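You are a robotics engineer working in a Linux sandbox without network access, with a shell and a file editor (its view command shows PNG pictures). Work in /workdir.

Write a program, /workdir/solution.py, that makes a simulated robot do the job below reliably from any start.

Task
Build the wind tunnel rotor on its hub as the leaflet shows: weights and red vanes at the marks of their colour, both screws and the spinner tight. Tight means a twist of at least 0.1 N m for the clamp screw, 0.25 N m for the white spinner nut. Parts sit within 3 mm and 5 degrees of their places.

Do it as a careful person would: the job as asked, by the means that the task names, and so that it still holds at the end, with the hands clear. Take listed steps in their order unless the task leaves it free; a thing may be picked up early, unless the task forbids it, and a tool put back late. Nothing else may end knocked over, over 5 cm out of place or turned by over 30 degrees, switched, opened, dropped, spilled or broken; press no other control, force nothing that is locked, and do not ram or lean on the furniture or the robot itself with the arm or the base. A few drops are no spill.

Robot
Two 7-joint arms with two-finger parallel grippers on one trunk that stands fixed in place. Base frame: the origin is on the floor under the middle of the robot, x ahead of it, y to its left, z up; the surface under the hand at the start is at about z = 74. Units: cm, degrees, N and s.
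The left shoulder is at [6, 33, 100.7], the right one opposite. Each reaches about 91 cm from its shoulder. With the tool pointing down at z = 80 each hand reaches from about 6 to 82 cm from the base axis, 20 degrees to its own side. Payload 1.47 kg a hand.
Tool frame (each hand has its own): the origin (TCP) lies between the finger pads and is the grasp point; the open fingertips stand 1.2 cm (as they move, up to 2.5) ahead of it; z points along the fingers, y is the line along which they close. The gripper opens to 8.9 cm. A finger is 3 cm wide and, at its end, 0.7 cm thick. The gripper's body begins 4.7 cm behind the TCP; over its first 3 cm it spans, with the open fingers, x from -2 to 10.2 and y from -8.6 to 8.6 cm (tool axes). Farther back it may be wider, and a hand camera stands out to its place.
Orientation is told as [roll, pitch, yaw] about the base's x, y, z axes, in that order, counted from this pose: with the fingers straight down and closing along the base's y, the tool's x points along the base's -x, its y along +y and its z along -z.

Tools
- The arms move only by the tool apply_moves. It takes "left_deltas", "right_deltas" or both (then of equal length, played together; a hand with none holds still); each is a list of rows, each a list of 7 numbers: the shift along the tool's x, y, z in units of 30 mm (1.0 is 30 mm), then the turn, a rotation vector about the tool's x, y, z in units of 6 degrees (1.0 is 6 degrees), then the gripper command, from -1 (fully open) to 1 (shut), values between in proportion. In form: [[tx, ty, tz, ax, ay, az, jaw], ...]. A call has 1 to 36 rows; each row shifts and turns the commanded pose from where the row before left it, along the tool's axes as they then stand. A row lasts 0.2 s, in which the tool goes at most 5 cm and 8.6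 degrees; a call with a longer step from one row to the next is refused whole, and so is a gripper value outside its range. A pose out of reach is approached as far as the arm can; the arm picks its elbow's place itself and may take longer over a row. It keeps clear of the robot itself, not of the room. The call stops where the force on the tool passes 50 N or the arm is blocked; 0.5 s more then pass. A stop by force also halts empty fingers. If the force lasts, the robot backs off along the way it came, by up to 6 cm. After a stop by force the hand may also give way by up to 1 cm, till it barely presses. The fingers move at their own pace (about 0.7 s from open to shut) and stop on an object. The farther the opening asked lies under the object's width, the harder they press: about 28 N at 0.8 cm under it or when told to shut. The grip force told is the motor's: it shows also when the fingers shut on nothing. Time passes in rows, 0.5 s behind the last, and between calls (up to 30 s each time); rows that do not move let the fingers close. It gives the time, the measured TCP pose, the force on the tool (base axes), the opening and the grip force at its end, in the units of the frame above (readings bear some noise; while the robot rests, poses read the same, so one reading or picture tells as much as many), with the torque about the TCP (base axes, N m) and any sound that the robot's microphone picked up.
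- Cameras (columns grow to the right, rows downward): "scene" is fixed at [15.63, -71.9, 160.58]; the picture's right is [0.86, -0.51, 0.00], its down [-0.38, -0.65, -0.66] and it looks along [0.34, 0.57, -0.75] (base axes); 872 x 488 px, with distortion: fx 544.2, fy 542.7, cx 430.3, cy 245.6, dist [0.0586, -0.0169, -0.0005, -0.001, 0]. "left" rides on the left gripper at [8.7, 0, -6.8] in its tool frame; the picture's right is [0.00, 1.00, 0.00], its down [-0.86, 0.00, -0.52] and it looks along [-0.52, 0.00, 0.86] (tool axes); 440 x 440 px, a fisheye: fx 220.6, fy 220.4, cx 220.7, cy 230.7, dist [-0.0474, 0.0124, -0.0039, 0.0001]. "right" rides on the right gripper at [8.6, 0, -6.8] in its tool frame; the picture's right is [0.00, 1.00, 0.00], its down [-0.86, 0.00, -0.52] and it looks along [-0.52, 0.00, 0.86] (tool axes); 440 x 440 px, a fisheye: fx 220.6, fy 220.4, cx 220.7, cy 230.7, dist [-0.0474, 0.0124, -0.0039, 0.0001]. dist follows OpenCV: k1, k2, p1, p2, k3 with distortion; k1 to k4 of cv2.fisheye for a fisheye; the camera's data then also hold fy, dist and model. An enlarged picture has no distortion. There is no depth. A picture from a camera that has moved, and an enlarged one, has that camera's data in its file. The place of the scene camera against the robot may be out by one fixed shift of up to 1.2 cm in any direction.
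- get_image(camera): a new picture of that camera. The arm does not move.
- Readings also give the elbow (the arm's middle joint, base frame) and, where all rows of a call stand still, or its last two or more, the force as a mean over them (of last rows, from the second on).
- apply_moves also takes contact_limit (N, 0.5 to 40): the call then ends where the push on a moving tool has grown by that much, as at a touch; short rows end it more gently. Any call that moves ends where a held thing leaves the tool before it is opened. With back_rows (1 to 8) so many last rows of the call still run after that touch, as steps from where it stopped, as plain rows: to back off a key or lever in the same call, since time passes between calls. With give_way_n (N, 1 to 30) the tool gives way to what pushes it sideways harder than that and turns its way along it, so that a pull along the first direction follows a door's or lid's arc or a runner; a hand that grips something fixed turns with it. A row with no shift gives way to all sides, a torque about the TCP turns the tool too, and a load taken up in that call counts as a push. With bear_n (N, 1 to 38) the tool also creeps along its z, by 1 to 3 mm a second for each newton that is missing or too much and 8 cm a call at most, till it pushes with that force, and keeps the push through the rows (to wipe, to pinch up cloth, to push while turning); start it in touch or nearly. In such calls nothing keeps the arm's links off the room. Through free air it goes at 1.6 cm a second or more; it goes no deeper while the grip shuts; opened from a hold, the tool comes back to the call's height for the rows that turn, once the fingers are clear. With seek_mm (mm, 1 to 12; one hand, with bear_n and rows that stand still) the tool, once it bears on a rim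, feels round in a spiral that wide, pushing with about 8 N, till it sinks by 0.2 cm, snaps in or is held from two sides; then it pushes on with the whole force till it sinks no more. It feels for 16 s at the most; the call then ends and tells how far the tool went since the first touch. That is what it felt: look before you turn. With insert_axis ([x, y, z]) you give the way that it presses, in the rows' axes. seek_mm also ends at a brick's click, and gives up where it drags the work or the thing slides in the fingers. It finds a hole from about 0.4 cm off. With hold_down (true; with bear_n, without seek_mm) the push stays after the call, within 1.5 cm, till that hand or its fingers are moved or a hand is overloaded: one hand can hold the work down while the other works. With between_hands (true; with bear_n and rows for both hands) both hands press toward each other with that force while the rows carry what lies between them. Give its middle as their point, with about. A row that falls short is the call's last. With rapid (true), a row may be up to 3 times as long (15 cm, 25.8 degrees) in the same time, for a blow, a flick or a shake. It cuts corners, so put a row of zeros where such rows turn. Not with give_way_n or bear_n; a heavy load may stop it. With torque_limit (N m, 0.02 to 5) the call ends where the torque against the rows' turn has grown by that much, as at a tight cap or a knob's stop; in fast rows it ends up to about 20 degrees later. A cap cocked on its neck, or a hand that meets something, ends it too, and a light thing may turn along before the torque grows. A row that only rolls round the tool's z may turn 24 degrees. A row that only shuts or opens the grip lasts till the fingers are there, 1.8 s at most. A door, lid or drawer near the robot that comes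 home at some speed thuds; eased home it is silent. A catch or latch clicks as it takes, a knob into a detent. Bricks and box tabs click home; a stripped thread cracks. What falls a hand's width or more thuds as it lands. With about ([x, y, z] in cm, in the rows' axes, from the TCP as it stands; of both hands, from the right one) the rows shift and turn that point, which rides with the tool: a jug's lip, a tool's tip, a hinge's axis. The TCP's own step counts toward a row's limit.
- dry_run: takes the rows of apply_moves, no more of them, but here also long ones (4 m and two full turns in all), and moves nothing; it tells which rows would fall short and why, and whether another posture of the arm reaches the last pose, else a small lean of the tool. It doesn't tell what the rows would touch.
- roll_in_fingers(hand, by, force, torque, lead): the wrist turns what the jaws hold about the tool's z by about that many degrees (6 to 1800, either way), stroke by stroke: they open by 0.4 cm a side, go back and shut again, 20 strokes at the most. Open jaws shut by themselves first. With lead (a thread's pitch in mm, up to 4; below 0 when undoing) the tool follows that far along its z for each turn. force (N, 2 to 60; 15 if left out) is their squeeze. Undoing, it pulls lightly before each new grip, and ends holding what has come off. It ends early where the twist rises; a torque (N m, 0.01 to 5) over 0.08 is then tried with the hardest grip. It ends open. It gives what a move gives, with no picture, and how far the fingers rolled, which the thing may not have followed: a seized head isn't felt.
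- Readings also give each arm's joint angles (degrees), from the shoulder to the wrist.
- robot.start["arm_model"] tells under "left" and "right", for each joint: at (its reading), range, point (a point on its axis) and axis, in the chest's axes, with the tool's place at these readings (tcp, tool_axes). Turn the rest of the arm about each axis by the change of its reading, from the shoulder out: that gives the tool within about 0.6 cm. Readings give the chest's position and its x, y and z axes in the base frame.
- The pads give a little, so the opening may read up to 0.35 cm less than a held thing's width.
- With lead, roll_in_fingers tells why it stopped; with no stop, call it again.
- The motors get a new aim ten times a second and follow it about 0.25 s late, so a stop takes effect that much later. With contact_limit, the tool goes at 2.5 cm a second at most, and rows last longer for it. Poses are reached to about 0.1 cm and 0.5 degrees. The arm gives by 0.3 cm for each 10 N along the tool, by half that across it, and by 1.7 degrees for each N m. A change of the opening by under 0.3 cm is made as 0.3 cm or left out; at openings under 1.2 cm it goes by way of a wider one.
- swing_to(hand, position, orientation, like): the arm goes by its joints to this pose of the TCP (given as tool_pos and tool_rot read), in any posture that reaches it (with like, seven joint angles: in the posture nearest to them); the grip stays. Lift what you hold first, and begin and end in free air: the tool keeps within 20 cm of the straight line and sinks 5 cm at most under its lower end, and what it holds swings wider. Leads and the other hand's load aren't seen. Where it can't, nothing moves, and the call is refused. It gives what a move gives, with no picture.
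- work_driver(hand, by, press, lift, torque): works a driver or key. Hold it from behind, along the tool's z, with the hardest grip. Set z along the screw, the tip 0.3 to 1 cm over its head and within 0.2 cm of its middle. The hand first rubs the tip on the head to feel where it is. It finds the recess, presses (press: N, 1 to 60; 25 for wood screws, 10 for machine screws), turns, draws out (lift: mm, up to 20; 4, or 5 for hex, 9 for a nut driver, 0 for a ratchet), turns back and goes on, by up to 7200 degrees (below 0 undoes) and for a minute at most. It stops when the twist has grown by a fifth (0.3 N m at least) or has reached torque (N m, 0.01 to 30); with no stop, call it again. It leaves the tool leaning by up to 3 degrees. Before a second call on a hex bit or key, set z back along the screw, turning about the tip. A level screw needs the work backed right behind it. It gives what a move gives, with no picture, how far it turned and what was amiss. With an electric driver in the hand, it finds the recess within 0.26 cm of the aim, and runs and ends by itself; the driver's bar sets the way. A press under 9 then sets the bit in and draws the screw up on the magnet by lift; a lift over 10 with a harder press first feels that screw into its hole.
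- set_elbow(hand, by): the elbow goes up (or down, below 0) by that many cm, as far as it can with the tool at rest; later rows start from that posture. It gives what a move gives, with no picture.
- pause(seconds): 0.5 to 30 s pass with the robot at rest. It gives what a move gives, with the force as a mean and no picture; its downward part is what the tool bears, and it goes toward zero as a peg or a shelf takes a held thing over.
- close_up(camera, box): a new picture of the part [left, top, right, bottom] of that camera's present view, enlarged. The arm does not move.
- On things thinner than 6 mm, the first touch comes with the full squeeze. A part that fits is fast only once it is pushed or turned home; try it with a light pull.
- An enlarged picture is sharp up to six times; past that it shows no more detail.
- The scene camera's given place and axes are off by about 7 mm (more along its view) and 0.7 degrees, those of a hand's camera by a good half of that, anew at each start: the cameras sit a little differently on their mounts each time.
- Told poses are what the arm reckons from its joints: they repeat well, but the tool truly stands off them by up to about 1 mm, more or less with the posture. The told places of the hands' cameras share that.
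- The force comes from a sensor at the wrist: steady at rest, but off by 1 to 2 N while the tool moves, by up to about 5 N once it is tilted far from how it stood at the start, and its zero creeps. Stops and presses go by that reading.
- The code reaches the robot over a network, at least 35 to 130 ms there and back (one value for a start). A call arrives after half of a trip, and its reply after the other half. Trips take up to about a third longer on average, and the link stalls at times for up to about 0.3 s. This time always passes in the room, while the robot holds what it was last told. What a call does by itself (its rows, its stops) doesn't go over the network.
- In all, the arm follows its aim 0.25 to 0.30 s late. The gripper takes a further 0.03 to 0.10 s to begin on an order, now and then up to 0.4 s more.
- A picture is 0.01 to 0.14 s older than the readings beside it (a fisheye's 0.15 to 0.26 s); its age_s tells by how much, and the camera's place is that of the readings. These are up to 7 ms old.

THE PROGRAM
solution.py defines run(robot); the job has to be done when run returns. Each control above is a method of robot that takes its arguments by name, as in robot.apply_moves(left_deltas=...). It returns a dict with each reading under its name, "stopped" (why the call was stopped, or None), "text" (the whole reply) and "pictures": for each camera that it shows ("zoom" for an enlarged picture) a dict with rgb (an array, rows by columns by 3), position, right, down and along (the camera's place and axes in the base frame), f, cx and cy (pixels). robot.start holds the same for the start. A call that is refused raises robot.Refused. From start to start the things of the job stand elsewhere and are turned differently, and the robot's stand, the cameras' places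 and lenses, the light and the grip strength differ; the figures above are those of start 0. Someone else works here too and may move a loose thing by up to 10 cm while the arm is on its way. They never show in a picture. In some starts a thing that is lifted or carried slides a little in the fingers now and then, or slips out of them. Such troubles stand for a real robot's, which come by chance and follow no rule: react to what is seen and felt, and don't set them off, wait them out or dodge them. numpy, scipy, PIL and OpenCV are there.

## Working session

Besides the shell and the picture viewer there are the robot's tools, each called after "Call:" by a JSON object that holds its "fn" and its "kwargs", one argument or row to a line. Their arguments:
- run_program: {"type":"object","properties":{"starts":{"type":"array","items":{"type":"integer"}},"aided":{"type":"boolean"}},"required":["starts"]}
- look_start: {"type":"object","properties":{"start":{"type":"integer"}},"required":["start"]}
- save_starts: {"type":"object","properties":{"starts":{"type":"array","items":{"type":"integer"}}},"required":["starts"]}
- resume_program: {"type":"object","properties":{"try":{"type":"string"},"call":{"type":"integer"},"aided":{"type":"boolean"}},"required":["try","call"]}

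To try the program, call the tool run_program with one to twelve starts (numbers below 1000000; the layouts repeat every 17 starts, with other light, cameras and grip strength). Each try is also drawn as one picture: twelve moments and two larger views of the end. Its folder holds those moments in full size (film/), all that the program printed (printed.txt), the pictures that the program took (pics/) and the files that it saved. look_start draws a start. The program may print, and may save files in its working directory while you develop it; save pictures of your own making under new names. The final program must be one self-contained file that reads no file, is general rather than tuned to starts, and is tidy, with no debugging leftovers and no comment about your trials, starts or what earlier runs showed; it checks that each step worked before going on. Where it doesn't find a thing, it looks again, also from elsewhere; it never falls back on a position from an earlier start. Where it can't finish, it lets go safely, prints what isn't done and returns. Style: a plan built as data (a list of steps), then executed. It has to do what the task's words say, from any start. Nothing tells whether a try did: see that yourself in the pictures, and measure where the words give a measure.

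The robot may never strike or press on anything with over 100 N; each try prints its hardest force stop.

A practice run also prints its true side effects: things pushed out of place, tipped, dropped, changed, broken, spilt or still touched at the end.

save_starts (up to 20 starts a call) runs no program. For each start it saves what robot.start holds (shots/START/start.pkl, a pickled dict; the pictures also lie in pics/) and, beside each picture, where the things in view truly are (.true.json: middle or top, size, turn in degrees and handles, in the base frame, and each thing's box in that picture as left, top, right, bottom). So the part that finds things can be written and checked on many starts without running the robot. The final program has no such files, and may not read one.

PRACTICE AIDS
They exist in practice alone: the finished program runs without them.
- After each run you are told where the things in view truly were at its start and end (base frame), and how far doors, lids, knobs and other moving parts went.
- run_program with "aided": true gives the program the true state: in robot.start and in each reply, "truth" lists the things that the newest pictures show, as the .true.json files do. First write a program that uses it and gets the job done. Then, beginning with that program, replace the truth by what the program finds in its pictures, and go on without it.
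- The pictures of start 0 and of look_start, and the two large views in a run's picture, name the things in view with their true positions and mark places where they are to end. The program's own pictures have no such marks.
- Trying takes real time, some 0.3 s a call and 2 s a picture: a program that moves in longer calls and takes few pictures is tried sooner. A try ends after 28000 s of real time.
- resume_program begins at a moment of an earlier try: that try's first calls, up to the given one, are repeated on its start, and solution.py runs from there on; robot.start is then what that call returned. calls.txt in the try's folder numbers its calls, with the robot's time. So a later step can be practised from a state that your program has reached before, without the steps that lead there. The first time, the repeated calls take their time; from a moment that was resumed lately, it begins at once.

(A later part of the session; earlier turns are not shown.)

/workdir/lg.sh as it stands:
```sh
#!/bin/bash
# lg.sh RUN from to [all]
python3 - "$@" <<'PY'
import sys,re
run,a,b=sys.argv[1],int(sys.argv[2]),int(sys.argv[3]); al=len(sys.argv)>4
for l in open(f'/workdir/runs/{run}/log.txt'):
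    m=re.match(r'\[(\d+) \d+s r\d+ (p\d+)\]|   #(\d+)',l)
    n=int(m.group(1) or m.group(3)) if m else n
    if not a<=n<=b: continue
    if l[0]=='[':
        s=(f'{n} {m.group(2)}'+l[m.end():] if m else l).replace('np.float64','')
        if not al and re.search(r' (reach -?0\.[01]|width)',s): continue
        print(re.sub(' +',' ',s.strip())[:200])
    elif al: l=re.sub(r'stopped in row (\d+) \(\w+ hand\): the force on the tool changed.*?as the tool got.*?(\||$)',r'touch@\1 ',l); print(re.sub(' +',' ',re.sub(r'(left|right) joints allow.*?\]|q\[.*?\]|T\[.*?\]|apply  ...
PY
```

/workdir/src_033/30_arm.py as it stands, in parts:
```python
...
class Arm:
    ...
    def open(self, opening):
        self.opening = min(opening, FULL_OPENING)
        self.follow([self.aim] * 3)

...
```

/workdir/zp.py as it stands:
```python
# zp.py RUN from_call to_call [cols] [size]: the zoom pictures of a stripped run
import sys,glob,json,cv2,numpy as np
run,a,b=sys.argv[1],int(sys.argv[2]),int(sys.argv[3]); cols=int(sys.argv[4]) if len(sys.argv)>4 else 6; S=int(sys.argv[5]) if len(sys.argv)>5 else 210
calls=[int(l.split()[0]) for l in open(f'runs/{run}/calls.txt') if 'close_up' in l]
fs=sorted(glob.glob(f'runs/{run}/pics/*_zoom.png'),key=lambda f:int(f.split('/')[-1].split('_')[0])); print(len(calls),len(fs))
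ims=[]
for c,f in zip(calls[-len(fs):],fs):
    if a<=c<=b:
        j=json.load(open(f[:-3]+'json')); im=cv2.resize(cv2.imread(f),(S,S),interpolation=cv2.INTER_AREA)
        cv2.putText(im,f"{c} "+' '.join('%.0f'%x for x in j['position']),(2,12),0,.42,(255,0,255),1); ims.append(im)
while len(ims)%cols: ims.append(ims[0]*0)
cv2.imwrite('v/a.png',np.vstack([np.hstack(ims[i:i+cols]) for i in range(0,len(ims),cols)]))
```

View /workdir/v/a.png

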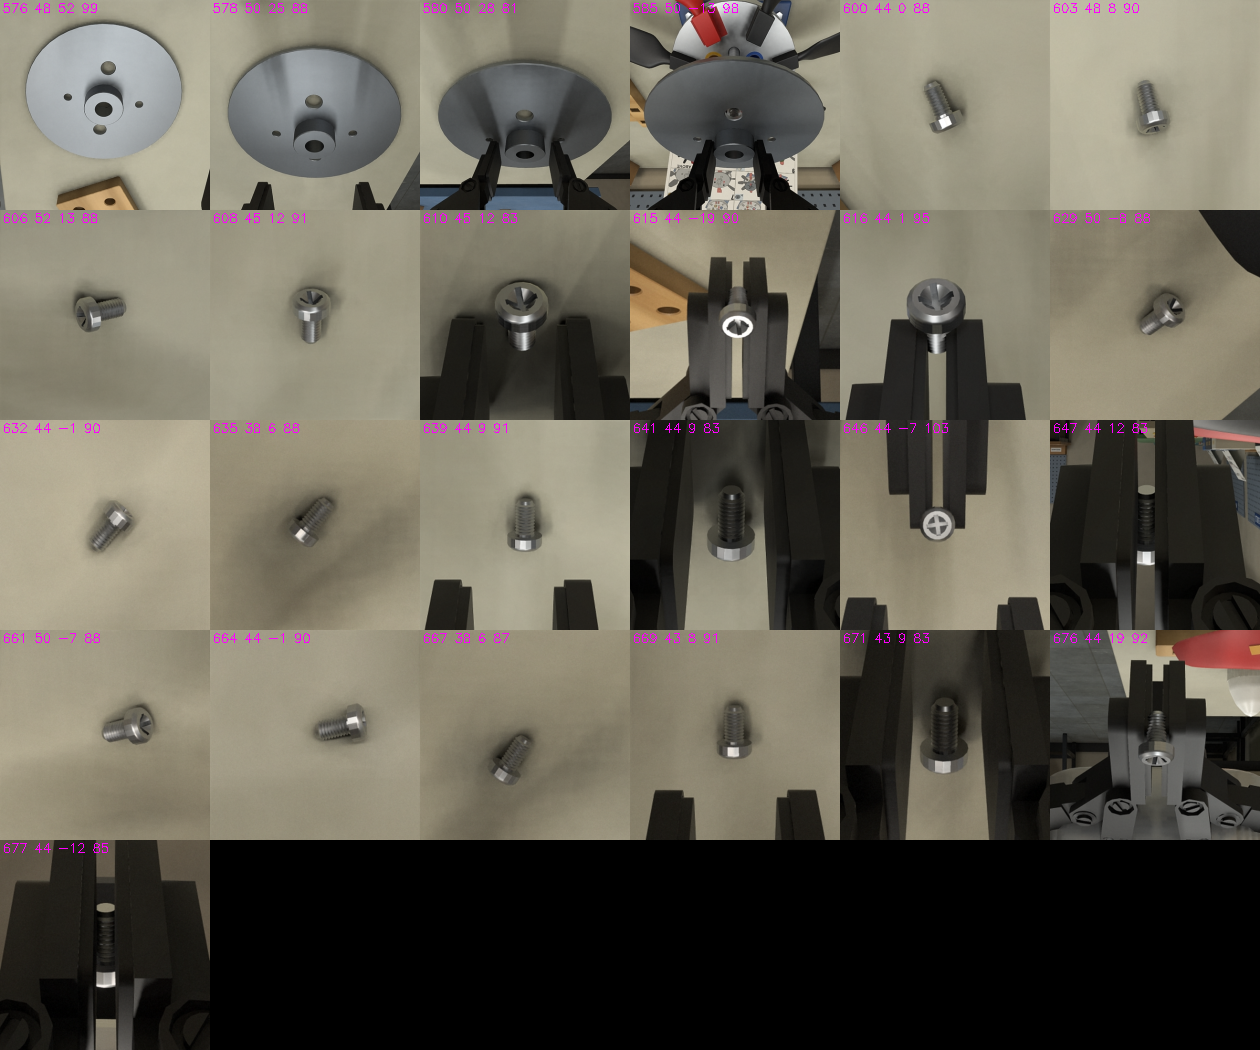

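```bash
cd /workdir && python3 zp.py 033_start59 885 921 6 200; cp v/a.png v/b.png; sed -n '892,921p' runs/033_start59/calls.txt | awk '{printf "%s%s:%.1f ", $1, substr($4,1,1), $2-p; p=$2}'; echo; cat > t46.py <<'E'
import re,glob,sys
for f in sorted(sum((glob.glob(f'runs/{r}_*/log.txt') for r in sys.argv[1:]),[])):
    kind=None; ho=None
    for l in open(f):
        m=re.match(r'\[(\d+) .*? (p\d+)\] (.*)',l)
        if not m: continue
        n,p,t=m.groups(); t=re.sub(' +',' ',t.replace('np.float64',''))
        if t.startswith('route'): kind=t.split()[1]; rt=t[t.index('] [')+2:]; ho=None
        if kind!='screw': continue
        if t.startswith('handover'): ho=1; print('\n'+f.split('/')[1],n,p,rt[2:18],t[9:],end=' ')
        elif ho and t.startswith(('width','load')): print('|',t[:32],end=' ')
E
python3 t46.py 021 024 025 026 032
```

```text
214 214
892a:1951.2 893c:0.1 894a:4.2 895c:0.1 896a:1.4 897a:1.8 898a:4.5 899a:5.0 900c:0.1 901c:0.1 902a:4.5 903a:1.4 904a:1.1 905a:1.6 906a:6.1 907a:3.1 908a:2.2 909a:1.7 910a:2.9 911a:2.3 912a:1.7 913a:5.1 914a:2.2 915a:1.7 916a:4.5 917a:2.2 918a:1.2 919a:1.4 920a:1.8 921a:4.6 

024_start16 608 p128 'left', 0.58, 0. [-0.07 -0.27 -0.17] [1.55 1.36 0.03] 0.90 | width 1.08 1.08 | load [-0.08 0.02 -0.13] 0.00 0.6 
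024_start3 551 p118 'left', 0.58, 1. [0.05 0.21 0.22] [-0.77 -0.14 -0.03] 0.93 | width 0.00 1.08 
024_start3 580 p125 'left', 0.58, 1. [ 0.09 -0.02 0.06] [-2.53 0.67 -0.09] 0.82 | width 1.08 1.08 | load [-0.03 0.05 -0.01] 0.00 0.9 
024_start6 730 p175 'left', 0.58, 0. [ 0.01 -0.01 -0.12] [ 0.49 -1.67 0.02] 0.98 | width 1.07 1.08 | load [-0.02 -0.03 -0.03] 0.00 0. 
024_start7 669 p142 'left', 0.58, 0. [-0.1 0.01 0.14] [ 0.66 -0.29 -0.09] 0.95 | width 1.04 1.08 | load [-0.01 -0.02 0. ] 0.00 0.91 
024_start8 596 p126 'left', 0.58, (1 [-0.14 -0.03 -0.04] [1.76 2.17 0.09] 0.76 | width 1.06 1.08 | load [-0.03 0.02 -0.02] 0.00 0.9 
025_start19 750 p167 'left', 0.58, (0 [ 0.02 -0.02 -0.04] [-0.03 0.48 0.08] 0.99 | width 1.08 1.08 | load [-0.03 0.06 -0.05] 0.00 1.0 
025_start22 755 p164 'left', 0.58, (0 [ 0.05 -0.01 -0.03] [3.22 0.04 0.09] 0.94 | width 1.04 1.08 | load [-0. 0.01 0.01] 0.00 0.90 
025_start23 610 p129 'left', 0.58, 0. [ 0.13 0.02 -0.13] [ 0.93 -0.39 0.07] 0.78 | width 1.08 1.08 | load [-0.02 0.02 -0.02] 0.00 0.6 
025_start24 674 p153 'left', 0.58, 0. [-0.07 -0.29 -0.11] [-0.1 1.62 0.01] 0.95 | width 1.09 1.08 | load [-0.01 0.05 -0.02] 0.00 0.9 
025_start25 612 p130 'left', 0.58, 0. [ 0.01 -0.04 0.01] [-2.03 -0.07 0.04] 0.84 | width 1.03 1.08 | load [-0.06 0.03 -0.05] 0.00 0.9 
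026_start33 739 p163 'left', 0.58, 0. [-0.13 -0.47 -0.37] [ 2.09 0.52 -0.07] 0.95 | width 1.03 1.08 | load [-0. -0.05 0. ] 0.00 0.69 
026_start36 562 p119 'left', 0.58, (0 [-0.03 0.03 -0.09] [-0.45 1.19 0.03] 0.95 | width 1.09 1.08 | load [-0.02 0.07 -0.04] 0.00 0.8 
026_start37 649 p138 'left', 0.58, 1. [-0.11 -0.1 -0.05] [ 2.57 -0.27 0.04] 0.80 | width 1.04 1.08 | load [ 0.02 -0.01 0.04] 0.00 1.0 
026_start39 622 p128 'left', 0.58, (0 [-0.03 -0.15 0.04] [ 0.47 0.92 -0.08] 0.90 | width 1.03 1.08 | load [ 0. -0. 0.01] 0.00 0.76 
026_start40 569 p118 'left', 0.58, 0. [ 0. 0.18 -0.04] [-0.07 0.24 0.05] 0.93 | width 1.09 1.08 | load [-0.02 -0.02 -0.03] 0.00 0. 
026_start41 655 p139 'left', 0.58, (0 [0.07 0.1 0.03] [ 1.21 -0.1 0.03] 0.87 | width 0.00 1.08 
026_start41 687 p146 'right', 0.58, 0 [ 0.09 -0.18 -0.14] [1.52 0.76 0.05] 0.88 | width 1.08 1.08 | load [-0.05 0.06 -0.08] 0.00 0.7 
026_start42 589 p126 'left', 0.58, (0 [-0.14 -0.03 -0.16] [0.8 0.3 0.01] 0.85 | width 1.04 1.08 | load [ 0. 0.01 -0. ] 0.00 0.94 
032_start48 651 p135 'right', 0.58, 0 [ 0.09 0.04 -0.02] [ 1.06 -0.08 -0.17] 0.95 | width 1.07 1.08 | load [0.01 0.02 0.02] 0.00 0.76 
032_start50 652 p147 'right', 0.58, 0 [ 0.03 0.13 -0.03] [-1.87 0.2 0.03] 0.84 | width 1.03 1.08 | load [-0.07 0.02 -0.09] 0.00 0.8 
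032_start53 590 p119 'left', 0.58, (0 [-0.06 -0.01 -0.01] [2.68 1.73 0.04] 0.86 | width 1.07 1.08 | load [-0.03 0.05 -0.04] 0.00 0.8 
032_start54 712 p160 'left', 0.58, 1. [ 0.05 -0.05 -0.03] [ 2.19 -2.93 0.04] 0.96 | width 1.06 1.08 | load [-0.03 0.02 -0.03] 0.00 0.8 
```

View /workdir/v/b.png

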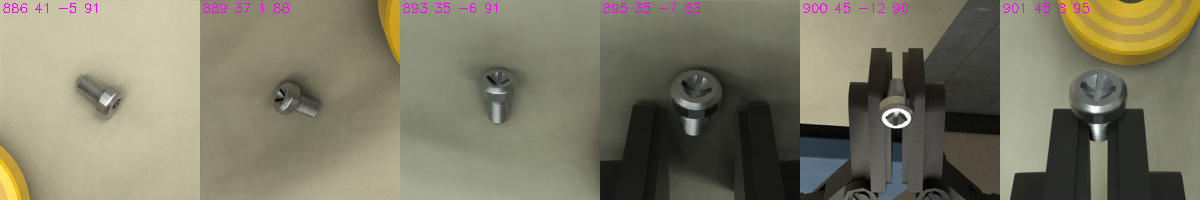

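```bash
cd /workdir && ./lg.sh 024_start3 547 556 f | cut -c1-230; echo; ./lg.sh 026_start41 651 660 f | cut -c1-230; echo; ./lg.sh 026_start42 585 593 f | cut -c1-230; grep -A3 "FAIL" o1.txt | tail -12 | cut -c1-150; grep -c " ok " o1.txt
```

```text
 #547 apply l 5 {'contact_limit': 25} p[41.03, 3.45, 78.04] r[0.0, 0.1, -90.9] F[0.7, -0.5, -0.3] T[0.06, 0.12, -0.02] w0.48 g25.9 q[24, 17, 16, 131, -9, 33, 136] left joints allow a turn about the tool's z of: [350.0, -50.0]
 #548 apply l 13 {} p[43.98, 4.47, 89.37] r[0.1, -47.5, -90.0] F[2.3, 0.0, 0.2] T[0.01, 0.28, -0.27] w0.48 g26.0 q[4, 1, 19, 138, 71, 45, 57] left joints allow a turn about the tool's z of: [230.0, -110.0]
 #549 apply r 20 {} p[44.01, -4.94, 96.96] r[-0.2, -47.5, 90.2] F[-0.8, -0.3, -0.3] T[0.11, 0.01, -0.13] w2.07 g0.1 q[1, -8, 19, 136, 64, 54, 69] right joints allow a turn about the tool's z of: [100.0, -240.0]
551 p118 handover [0.05 0.21 0.22] [-0.77 -0.14 -0.03] 0.93
 #552 apply r 17 {'contact_limit': 4.0} p[43.95, 0.19, 91.97] r[0.0, -48.2, 90.1] F[-0.8, -0.5, -0.4] T[0.15, 0.01, -0.13] w2.07 g0.1 q[5, 2, 23, 134, 71, 43, 64] right joints allow a turn about the tool's z of: [110.0, -230.0]
552 p118 reach 0.01 [-0.02 0.01 -0.01]
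 #553 apply r 3 {} p[44.04, 0.05, 92.04] r[0.5, -48.4, 89.7] F[0.1, -2.7, 1.9] T[0.05, -0.03, -0.16] w0.0 g21.7 q[5, 2, 23, 134, 71, 44, 64] right joints allow a turn about the tool's z of: [110.0, -230.0]
553 p118 width 0.00 1.08
553 p118 TROUBLE fit screw 1 the fingers closed to 0.0 cm, which is not the screw's width
 #554 apply r 6 {} p[43.92, -1.98, 93.82] r[0.5, -48.4, 89.7] F[-0.7, -0.1, -0.6] T[0.13, 0.02, -0.13] w0.0 g22.8 q[4, -3, 21, 135, 69, 48, 66] stopped in row 3 (right hand): the held thing left the tool; the commanded pose is now
 #555 apply l 5 {'contact_limit': 25} p[43.97, 4.46, 90.84] r[0.1, -47.5, -90.0] F[2.4, 0.1, 0.2] T[0.01, 0.29, -0.28] w0.45 g25.6 q[3, -1, 19, 138, 70, 47, 60] left joints allow a turn about the tool's z of: [230.0, -110.0]
 #556 apply r 23 {} p[33.04, -45.0, 113.98] r[-0.2, 0.0, 159.9] F[-0.3, -0.5, -0.7] T[0.05, -0.03, -0.01] w0.0 g22.6 q[-12, -33, -8, 118, -4, 95, 1] right joints allow a turn about the tool's z of: [260.0, -260.0]

 #651 apply l 36 {} p[34.46, 4.64, 83.01] r[27.0, -24.7, -151.4] F[0.2, -0.1, 0.1] T[0.02, -0.01, 0.04] w0.48 g25.3 q[27, -2, 7, 149, 66, 36, 12] left joints allow a turn about the tool's z of: [180.0, -160.0]
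 #652 apply l 10 {} p[35.98, 4.55, 89.38] r[0.3, -47.6, -90.3] F[0.4, -0.5, 0.3] T[0.1, 0.0, 0.02] w0.48 g26.0 q[24, -12, 5, 152, 77, 43, 57] left joints allow a turn about the tool's z of: [230.0, -110.0]
 #653 apply r 16 {} p[35.95, -4.91, 97.0] r[-0.1, -47.4, 90.0] F[0.0, 0.0, 0.7] T[-0.06, 0.01, -0.01] w2.11 g0.1 q[-10, -27, 32, 149, 73, 62, 68] right joints allow a turn about the tool's z of: [110.0, -240.0]
655 p139 handover [0.07 0.1 0.03] [ 1.21 -0.1 0.03] 0.87
 #656 apply r 17 {'contact_limit': 4.0} p[36.0, 0.5, 91.98] r[0.1, -46.6, 89.9] F[0.0, 0.1, 0.6] T[-0.05, 0.01, 0.0] w2.11 g0.0 q[-7, -15, 42, 146, 81, 46, 64] right joints allow a turn about the tool's z of: [110.0, -240.0]
656 p139 reach 0.06 [-0.07 -0.07 -0.06]
 #657 apply r 3 {} p[36.0, 0.44, 92.07] r[0.1, -46.6, 89.8] F[-0.2, -2.3, 2.9] T[-0.1, 0.02, -0.01] w0.0 g21.9 q[-7, -15, 42, 146, 81, 46, 65] right joints allow a turn about the tool's z of: [110.0, -240.0]
657 p139 width 0.00 1.08
657 p139 TROUBLE fit screw 1 the fingers closed to 0.0 cm, which is not the screw's width
 #658 apply r 6 {} p[36.0, -1.55, 93.92] r[0.1, -46.6, 89.8] F[0.0, 0.1, 0.6] T[-0.06, 0.01, 0.0] w0.0 g21.9 q[-10, -21, 40, 148, 78, 53, 67] stopped in row 3 (right hand): the held thing left the tool; the commanded pose is now t
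 #659 apply l 5 {'contact_limit': 25} p[35.9, 4.55, 90.92] r[0.1, -47.5, -90.2] F[0.5, -0.1, 0.1] T[0.03, 0.01, 0.01] w0.48 g26.5 q[23, -15, 5, 152, 74, 44, 61] left joints allow a turn about the tool's z of: [230.0, -110.0]
 #660 apply r 22 {} p[33.03, -45.02, 113.92] r[-0.1, -0.1, 160.0] F[0.0, 0.5, 0.5] T[-0.08, -0.02, 0.01] w0.0 g21.6 q[-21, -33, -2, 118, -1, 95, -3] right joints allow a turn about the tool's z of: [260.0, -260.0]

 #585 apply l 5 {'contact_limit': 25} p[49.9, -3.59, 77.98] r[-0.3, -0.1, -88.3] F[-0.2, -0.1, -0.1] T[0.02, -0.03, -0.01] w0.48 g26.1 q[12, 38, 32, 102, -26, 47, 148] left joints allow a turn about the tool's z of: [340.0, -80.0]
 #586 apply l 36 {} p[44.08, 8.58, 84.34] r[0.0, 47.4, 90.0] F[0.3, -0.3, -0.1] T[0.0, -0.03, -0.04] w0.48 g26.0 q[-71, 74, 79, 142, -56, 29, -43] left joints allow a turn about the tool's z of: [140.0, -300.0]
 #587 apply r 20 {} p[44.01, -0.97, 91.95] r[0.0, -47.8, 90.1] F[0.4, -1.1, 0.0] T[0.11, 0.05, 0.01] w2.07 g0.2 q[-3, 0, 30, 135, 70, 44, 64] right joints allow a turn about the tool's z of: [110.0, -230.0]
589 p126 handover [-0.14 -0.03 -0.16] [0.8 0.3 0.01] 0.85
 #590 apply r 18 {'contact_limit': 4.0} p[44.15, 4.63, 86.74] r[-0.4, -46.7, 90.4] F[0.2, -1.1, 0.0] T[0.11, 0.03, 0.01] w2.07 g0.0 q[3, 14, 34, 130, 74, 30, 60] right joints allow a turn about the tool's z of: [110.0, -340.0]
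590 p126 reach 0.01 [ 0.05 -0.03 -0.01]
 #591 apply r 3 {} p[44.13, 4.62, 86.74] r[-0.4, -46.7, 89.9] F[-0.1, -0.9, 0.3] T[0.09, 0.03, -0.01] w1.04 g27.2 q[3, 14, 34, 130, 75, 30, 60] right joints allow a turn about the tool's z of: [110.0, -340.0]
591 p126 width 1.04 1.08
 #592 apply l 3 {} p[44.1, 8.57, 84.33] r[0.1, 47.4, 90.1] F[0.2, -0.1, 0.0] T[-0.02, -0.05, -0.03] w1.09 g0.0 q[-71, 74, 79, 142, -56, 29, -43] left joints allow a turn about the tool's z of: [140.0, -300.0]
 #593 apply l 6 {} p[44.05, 14.09, 89.36] r[0.0, 47.4, 90.1] F[0.7, -0.2, 0.3] T[0.01, 0.01, -0.09] w1.09 g0.0 q[-84, 76, 90, 144, -47, 42, -49] left joints allow a turn about the tool's z of: [140.0, -300.0]
5:12 ok 84s calls 405 rows 4529 swings 14 aside 3 forearm 0.6 high [ 7. 15.]
6:12 ok 95s calls 415 rows 4816 swings 19 aside 2 forearm 3.2 high [ 6. 11.]
--
2:13 FAIL tighten screw 2 236s calls 590 rows 6400 swings 17 aside 3 forearm 1.5 high [ 6. 12.] 
    ten screw 2: there is no way to bring the driver to its place x10
5:13 ok 65s calls 407 rows 4771 swings 19 aside 1 forearm 0.5 high [ 6. 13.] 
    the driver back: HIT short [ 70.536 -54.835 103.381] x1
--
13:13 FAIL fit black vane 6 39s calls 260 rows 2916 swings 11 aside 1 forearm 1.2 high [ 6. 12.] 
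    brass weight 1: no clear way -0.06 x1 
    black vane 6: no clear way -2.06 x1 
    black vane 6: there is no clear way for the left arm x5 
51
```

```bash
cd /workdir && cat dev.py | cut -c1-220 | head -58; ls runs/033_start56/pics | head -8; python3 zp.py 033_start67 625 700 8 160
```

```text
import glob,pickle,sys
for _f in sorted(glob.glob('/workdir/src/*.py')): exec(compile(open(_f).read(),_f,'exec'))
yaw_of=lambda m:heading(m[:3,0])
from scipy.optimize import least_squares
np.set_printoptions(precision=3,suppress=True,linewidth=150)
def load(path):
    out=[]
    for s in pickle.load(open(path,'rb')):
        t=s['told']
        v=View(dict(rgb=cv2.imdecode(s['png'],1),right=t[:3,0],down=t[:3,1],along=t[:3,2],position=t[:3,3],f=s['f'][0],fy=s['f'][1],cx=s['centre'][0],cy=s['centre'][1],model=s['model'],dist=s['dist']))
        v.tag=s['tag']; v.tool=s['tool']; v.hand=s['hand']; v.mount=s['mount']; v.width=s['width']; v.q=s['q']; v.extra=s
        if s.get('fix') is not None: v.correct(s['fix'])
        if 'balance' in s: v.balance=s['balance']; v.fingers=placed(v.tool,finger_pieces(v.width)+[PALM])
        out.append(v)
    return out
def sheet(ims,nc,out,sc=1,labels=None):
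    ims=[cv2.resize(np.ascontiguousarray(i),None,fx=sc,fy=sc,interpolation=cv2.INTER_AREA if sc<1 else cv2.INTER_CUBIC) for i in ims]
    ims=[cv2.cvtColor(i,cv2.COLOR_GRAY2RGB) if i.ndim==2 else i for i in ims]
    for k,i in enumerate(ims): cv2.putText(i,str(k if labels is None else labels[k]),(3,13),0,0.45,(255,0,255),1)
    H=max(i.shape[0] for i in ims); W=max(i.shape[1] for i in ims)
    ims=[cv2.copyMakeBorder(i,0,H-i.shape[0],0,W-i.shape[1],0) for i in ims]
    while len(ims)%nc: ims.append(np.zeros_like(ims[0]))
    cv2.imwrite(out,np.vstack([np.hstack(ims[i:i+nc]) for i in range(0,len(ims),nc)])[:,:,::-1])
class Fake:
    def __init__(s,n): s.start=pickle.load(open(f'/workdir/shots/{n}/start.pkl','rb'))
def survey_of(n,tag='survey'):
    al=load(f'/workdir/data/s{n}.pkl')
    for h in ('left','right'):
        b=white_balance([v for v in al if v.hand==h and v.tag.startswith('survey')])
        for v in al:
            if v.hand==h: v.balance=b; v.fingers=placed(v.tool,finger_pieces(v.width)+[PALM])
    return [v for v in al if v.tag.startswith(tag)]
import json,time
def truth_of(n):
    T={}
    for f in glob.glob(f'/workdir/shots/{n%17}/pics/*.true.json'):
        for t in json.load(open(f))['things']: T[tuple(t['centre'])]=t
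    return list(T.values())
KINDS={k.name:k for k in globals().values() if isinstance(k,Kind)}
def draw(v,things,sc=2,col=(0,255,0),feat=True):
    im=cv2.resize(v.rgb,None,fx=sc,fy=sc,interpolation=cv2.INTER_CUBIC)
    for k,w in things:
        for shape,_ in (k.features if feat else [(k.shape,0)]):
            p,_=outline(v,shape,w,3.0)
            for q in v.project(put(w,p)):
                if v.shows(q): cv2.circle(im,tuple(np.int32(((q+.5)*sc-.5)*4)),2,col,-1,cv2.LINE_AA,2)
    return im
def world_of(n): return [Thing(KINDS[a],b) for a,b in pickle.load(open(f'/workdir/data/w{n}.pkl','rb'))]

def trace(*a): print(*a)
def note(*a): pass
def states(run): return pickle.load(open(f'/workdir/runs/{run}/states.pkl','rb'))
def workplace(run,n=None,cls=None):
    S=states(run); r=Fake(0); r.start=S.pop('start'); s=S[n or max(S)]; w=(cls or globals().get('Job',Workplace))(r)
    src=open('/workdir/exp/common.py').read(); exec(src[src.index('def restore'):src.index('STATES={}')],globals()); restore(w,s); return w
def show(run,idx,nc=4,out='v/a.png',sc=1):
    vs=load(f'/workdir/runs/{run}/shots.pkl'); idx=[i for i in idx if i<len(vs)]
    sheet([draw(vs[i],[(KINDS[k],p) for k,p in vs[i].extra['fits']],1) for i in idx],nc,out,sc,['%d %s'%(i,vs[i].tag[-30:]) for i in idx])
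000_left.json
000_left.png
000_right.json
000_right.png
000_scene.json
000_scene.png
011_zoom.json
011_zoom.png
168 168
```

View /workdir/v/a.png

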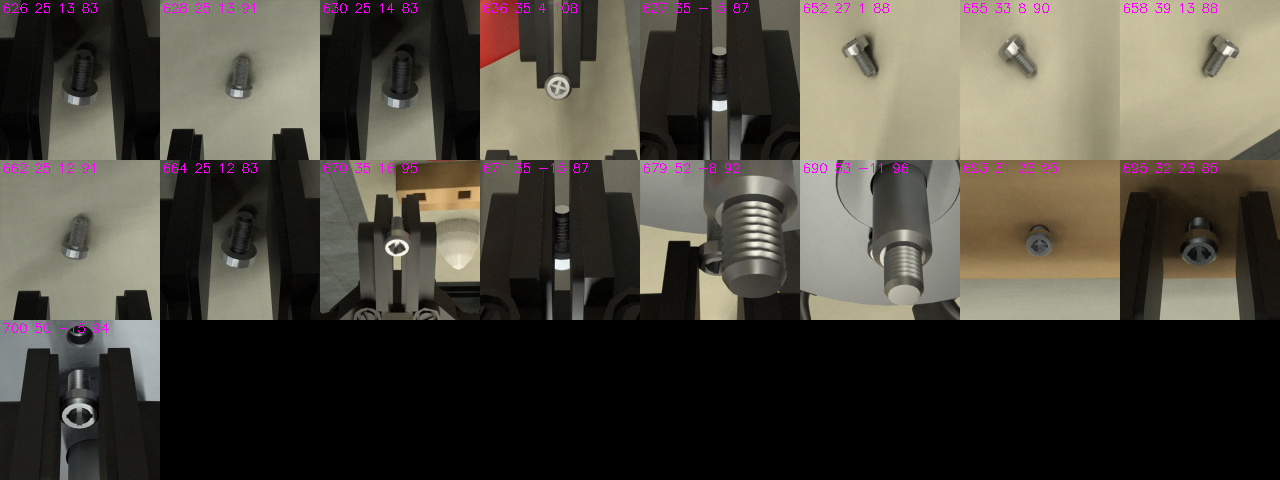

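```bash
cd /workdir && ls && wc -l src/* && cat src/45_grips*
```

```text
__pycache__
an.py
ba0.pkl
ba0.py
base0.py
build.sh
data
dev.py
e1.py
ed.py
exp
final.py
final_033.py
fitshape.py
fv.py
lg.sh
meas.py
meas2.py
mk.sh
mm.sh
mock.py
mont.py
mos2.py
mosaic.py
o1.txt
o2.txt
pics
pk.py
runs
sh.py
shots
solution.py
src
src_020
src_021
src_024
src_025
src_026
src_032
src_033
src_old
start0
t1.py
t10.py
t11.py
t12.py
t13.py
t14.py
t15.py
t16.py
t17.py
t2.py
t20.py
t21.py
t22.py
t23.py
t24.py
t25.py
t26.py
t27.py
t28.py
t29.py
t3.py
t30.py
t31.py
t32.py
t33.py
t34.py
t35.py
t36.py
t37.py
t38.py
t39.py
t4.py
t40.py
t41.py
t42.py
t43.py
t44.py
t45.py
t46.py
t5.py
t6.py
t7.py
t7.sh
t8.py
t9.py
top.py
v
zp.py
   230 src/10_core.py
   269 src/20_fit.py
    94 src/25_models.py
   133 src/27_world.py
    67 src/28_kinds.py
   251 src/30_arm.py
   287 src/40_find.py
   123 src/45_grips.py
   306 src/50_cell.py
   177 src/55_routes.py
   261 src/60_handling.py
   274 src/70_job.py
  2472 total


# ------------------------------------------------------------------- grips

PAD = 1.55      # half a finger's width
SQUARE = (0, 90, 180, 270)


@dataclass(eq=False)
class Grip:
    tool: np.ndarray    # the tool's pose in the part's frame
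    width: float        # what the fingers close on
    play: float         # how much wider they come down
    cost: float         # how much less this grip is liked than the best
    loose: bool = False     # whether the part may turn as the fingers close


def pinch(tips, along, closing, width, play=1.0, cost=0.0, pitches=(0,), senses=(1, -1)):
    """The grips, either way round, with the fingertips at this point.

    A pitched grip has the lower corner of each fingertip at the same depth.
    """
    grips = []
    for sense, pitch in itertools.product(senses, pitches):
        y, z = sense * unit(closing), unit(along)
        corner = PAD * np.sign(pitch)
        tool = (pose(tips, np.column_stack([np.cross(y, z), y, z])) @ shift(x=-corner * (1 - abs(pitch) / 45))
                @ turn(y=pitch) @ shift(corner, 0, -tip_of(width)))
        grips.append(Grip(tool, width, play, cost + abs(pitch) / 10))
    return grips


def from_above(height, width, play, spins=(0,), pitches=(0, -20, 20, -40, 40), aside=0.0):
    """Grips down to this height, with the part so far from the middle of the pads."""
    return [grip for spin in spins for off in {aside, -aside}
            for grip in pinch(height * EZ + ray(spin + 90, off), -EZ, ray(spin), width, play, 0, pitches, (1,))]


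def from_the_side(edge, beyond, width, roll=0):
    """Grips on a lying round part that leave it free above this edge."""
    side = shift(z=edge) @ turn(y=roll)
    return pinch(put(side, (beyond, 0, -PAD)), side[:3, 0], EY, width, 1.0)


def vane_side_grips():
    """Grips on a vane that lies on either side: by its tenon, across its root and by its blade."""
    grips = []
    for side in (1, -1):
        for edge, roll in ((0.4, 55), (0.4, 35), (0.4, 15), (0.4, 0), (0.7, -15), (1.0, -15), (0.95, -30), (1.4, -45)):
            corner = shift(0, 0.25 * side, -edge) @ turn(x=side * roll)
            grips += pinch(put(corner, (0, 0, -PAD)), side * corner[:3, 1], EX, 1.8, 1.0, edge ** 2)
        for depth, roll in ((0.15, 0), (0.3, -15)):
            root = shift(-0.1, depth * side, -1.8) @ turn(x=side * roll) @ shift(z=1.6)
            grips += pinch(root[:3, 3], side * root[:3, 1], root[:3, 2], 3.2, 1.2, 0.8 - roll / 8,
                           (0, -20, 20, -35, 35))
        for x in (5.5, 7.3, 9.0):
            cut = shift(x, 0, 0.7) @ turn(x=blade_twist(x))
            grips += pinch(cut[:3, 3], side * cut[:3, 1], cut[:3, 2], 0.5, 1.0, x / 5, (0, -25, 25))
    return grips


def driver_side_grips():
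    """Slanted grips on the top of the driver, and grips from the side that leave its top free."""
    low = [grip for a in SQUARE for grip in pinch(ray(a, 1.6) + 13.5 * EZ, ray(a), ray(a + 90), 4.2, 1.8, 1)]
    return low + from_above(17.6, 4.2, 1.8, SQUARE, (-20, 20, -35, 35, -50, 50))


# The grips by which a part is fitted, and others by which it can be lifted or handed over.
UPRIGHT, SLANTED = (0,), (-20, 20, -40, 40)
WEIGHT_GRIPS = (from_above(1.9, 1.4, 1.2, aside=0.4), from_the_side(1.3, 0.5, 1.4))
VANE_GRIPS = (pinch(0.3 * EZ, -EZ, EY, 1.8, 0.9, 0, (0, -20, 20), (-1,))
              + pinch(0.3 * EZ, -EZ, EY, 1.8, 0.9, 0.7, (0, -20, 20), (1,)), vane_side_grips())
GRIPS = {
    BLUE_WEIGHT: WEIGHT_GRIPS,
    BRASS_WEIGHT: WEIGHT_GRIPS,
    DOWEL: (from_above(3.15, 1.2, 1.2), from_the_side(2.5, 0.42, 1.2)),
    RED_VANE: VANE_GRIPS,
    BLACK_VANE: VANE_GRIPS,
    CLAMP: (from_above(0.65, 3.8, 1.2, range(0, 180, 30)), []),
    CLAMP_SCREW: (from_above(SHANK - 0.1, 1.08, 1.0, aside=0.35),
                  from_the_side(SHANK - 0.3, 0.42, 0.58, 15) + from_the_side(SHANK + 1.4, 0.65, 1.08, 15)),
    YELLOW: (from_above(0.35, 5.35, 1.4), []),
    GREEN: (from_above(0.3, 5.35, 1.4), []),
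    NUT: (from_above(0.3, 5.35, 1.4, pitches=UPRIGHT),
          from_above(0.3, 5.35, 1.4, pitches=SLANTED)
          + from_the_side(2.2, 0.8, 5.35) + from_the_side(2.2, 0.8, 5.35, -16)),
    DRIVER: (from_above(16.4, 4.2, 1.8, SQUARE, UPRIGHT), driver_side_grips()),
}


def loosely(frame, depth, width, play, spins=(0,)):
    """Loose grips at all slants. They come along the frame's x to this depth, and close along its y or spun from it."""
    return [replace(grip, loose=True) for spin in spins for grip in pinch(
        put(frame, depth * EX), frame[:3, 0], (frame @ turn(x=spin))[:3, 1], width, play, 1.5, (0, *STEEP, 25, -25))]


def vane_spare_grips():
    """Grips that meet a vane's faces askew: on its block from either end, across its root and on its blade."""
    grips = []
    for roll in (0, -20, 20):
        grips += loosely(shift(z=0.7) @ turn(x=roll) @ turn(y=90), 0.5, 1.8, 1.0 + abs(roll) / 30)
        grips += loosely(shift(z=0.4) @ turn(x=roll) @ turn(y=-90), 0.5, 1.8, 1.0 + abs(roll) / 30)
    for side in (1, -1):
        lying = turn(z=90 * side) @ turn(x=90)
        grips += loosely(shift(-0.1, 0, -0.2) @ turn(x=-15 * side) @ lying, 0.5, 3.2, 1.2)
        for x, roll in itertools.product((4.6, 7.6), (-45, -22, 22, 45)):
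            frame = shift(x, 0, 0.7) @ turn(x=blade_twist(x)) @ shift(y=-0.8 * side) @ turn(x=roll) @ lying
            grips += loosely(frame, 0.8, 0.5, 1.0 + abs(roll) / 30)
    return grips


# Further grips, good enough to move a part out of a tight spot.
STEEP = (-50, 50, -64, 64)
SPARE_GRIPS = {
    **{kind: from_above(0.9, width, 1.2, pitches=STEEP) + loosely(shift(z=length / 2), 0.45, width, 1.0)
       + loosely(shift(z=length / 2), 0.45, length, 1.0, (90,))
       for kind, width, length in ((BLUE_WEIGHT, 1.4, 2.8), (BRASS_WEIGHT, 1.4, 2.8), (DOWEL, 1.2, 4.4))},
    **dict.fromkeys(VANES, vane_spare_grips()),
    **dict.fromkeys((YELLOW, GREEN, NUT), from_above(0.15, 5.35, 1.0, pitches=(0, -30, 30, *STEEP))),
    CLAMP: from_above(0.5, 3.8, 1.2, range(0, 180, 30), STEEP),
    CLAMP_SCREW: loosely(shift(z=1.0) @ turn(y=15), 0.5, 1.3, 1.2, range(0, 180, 30)),
    DRIVER: [],
}
```

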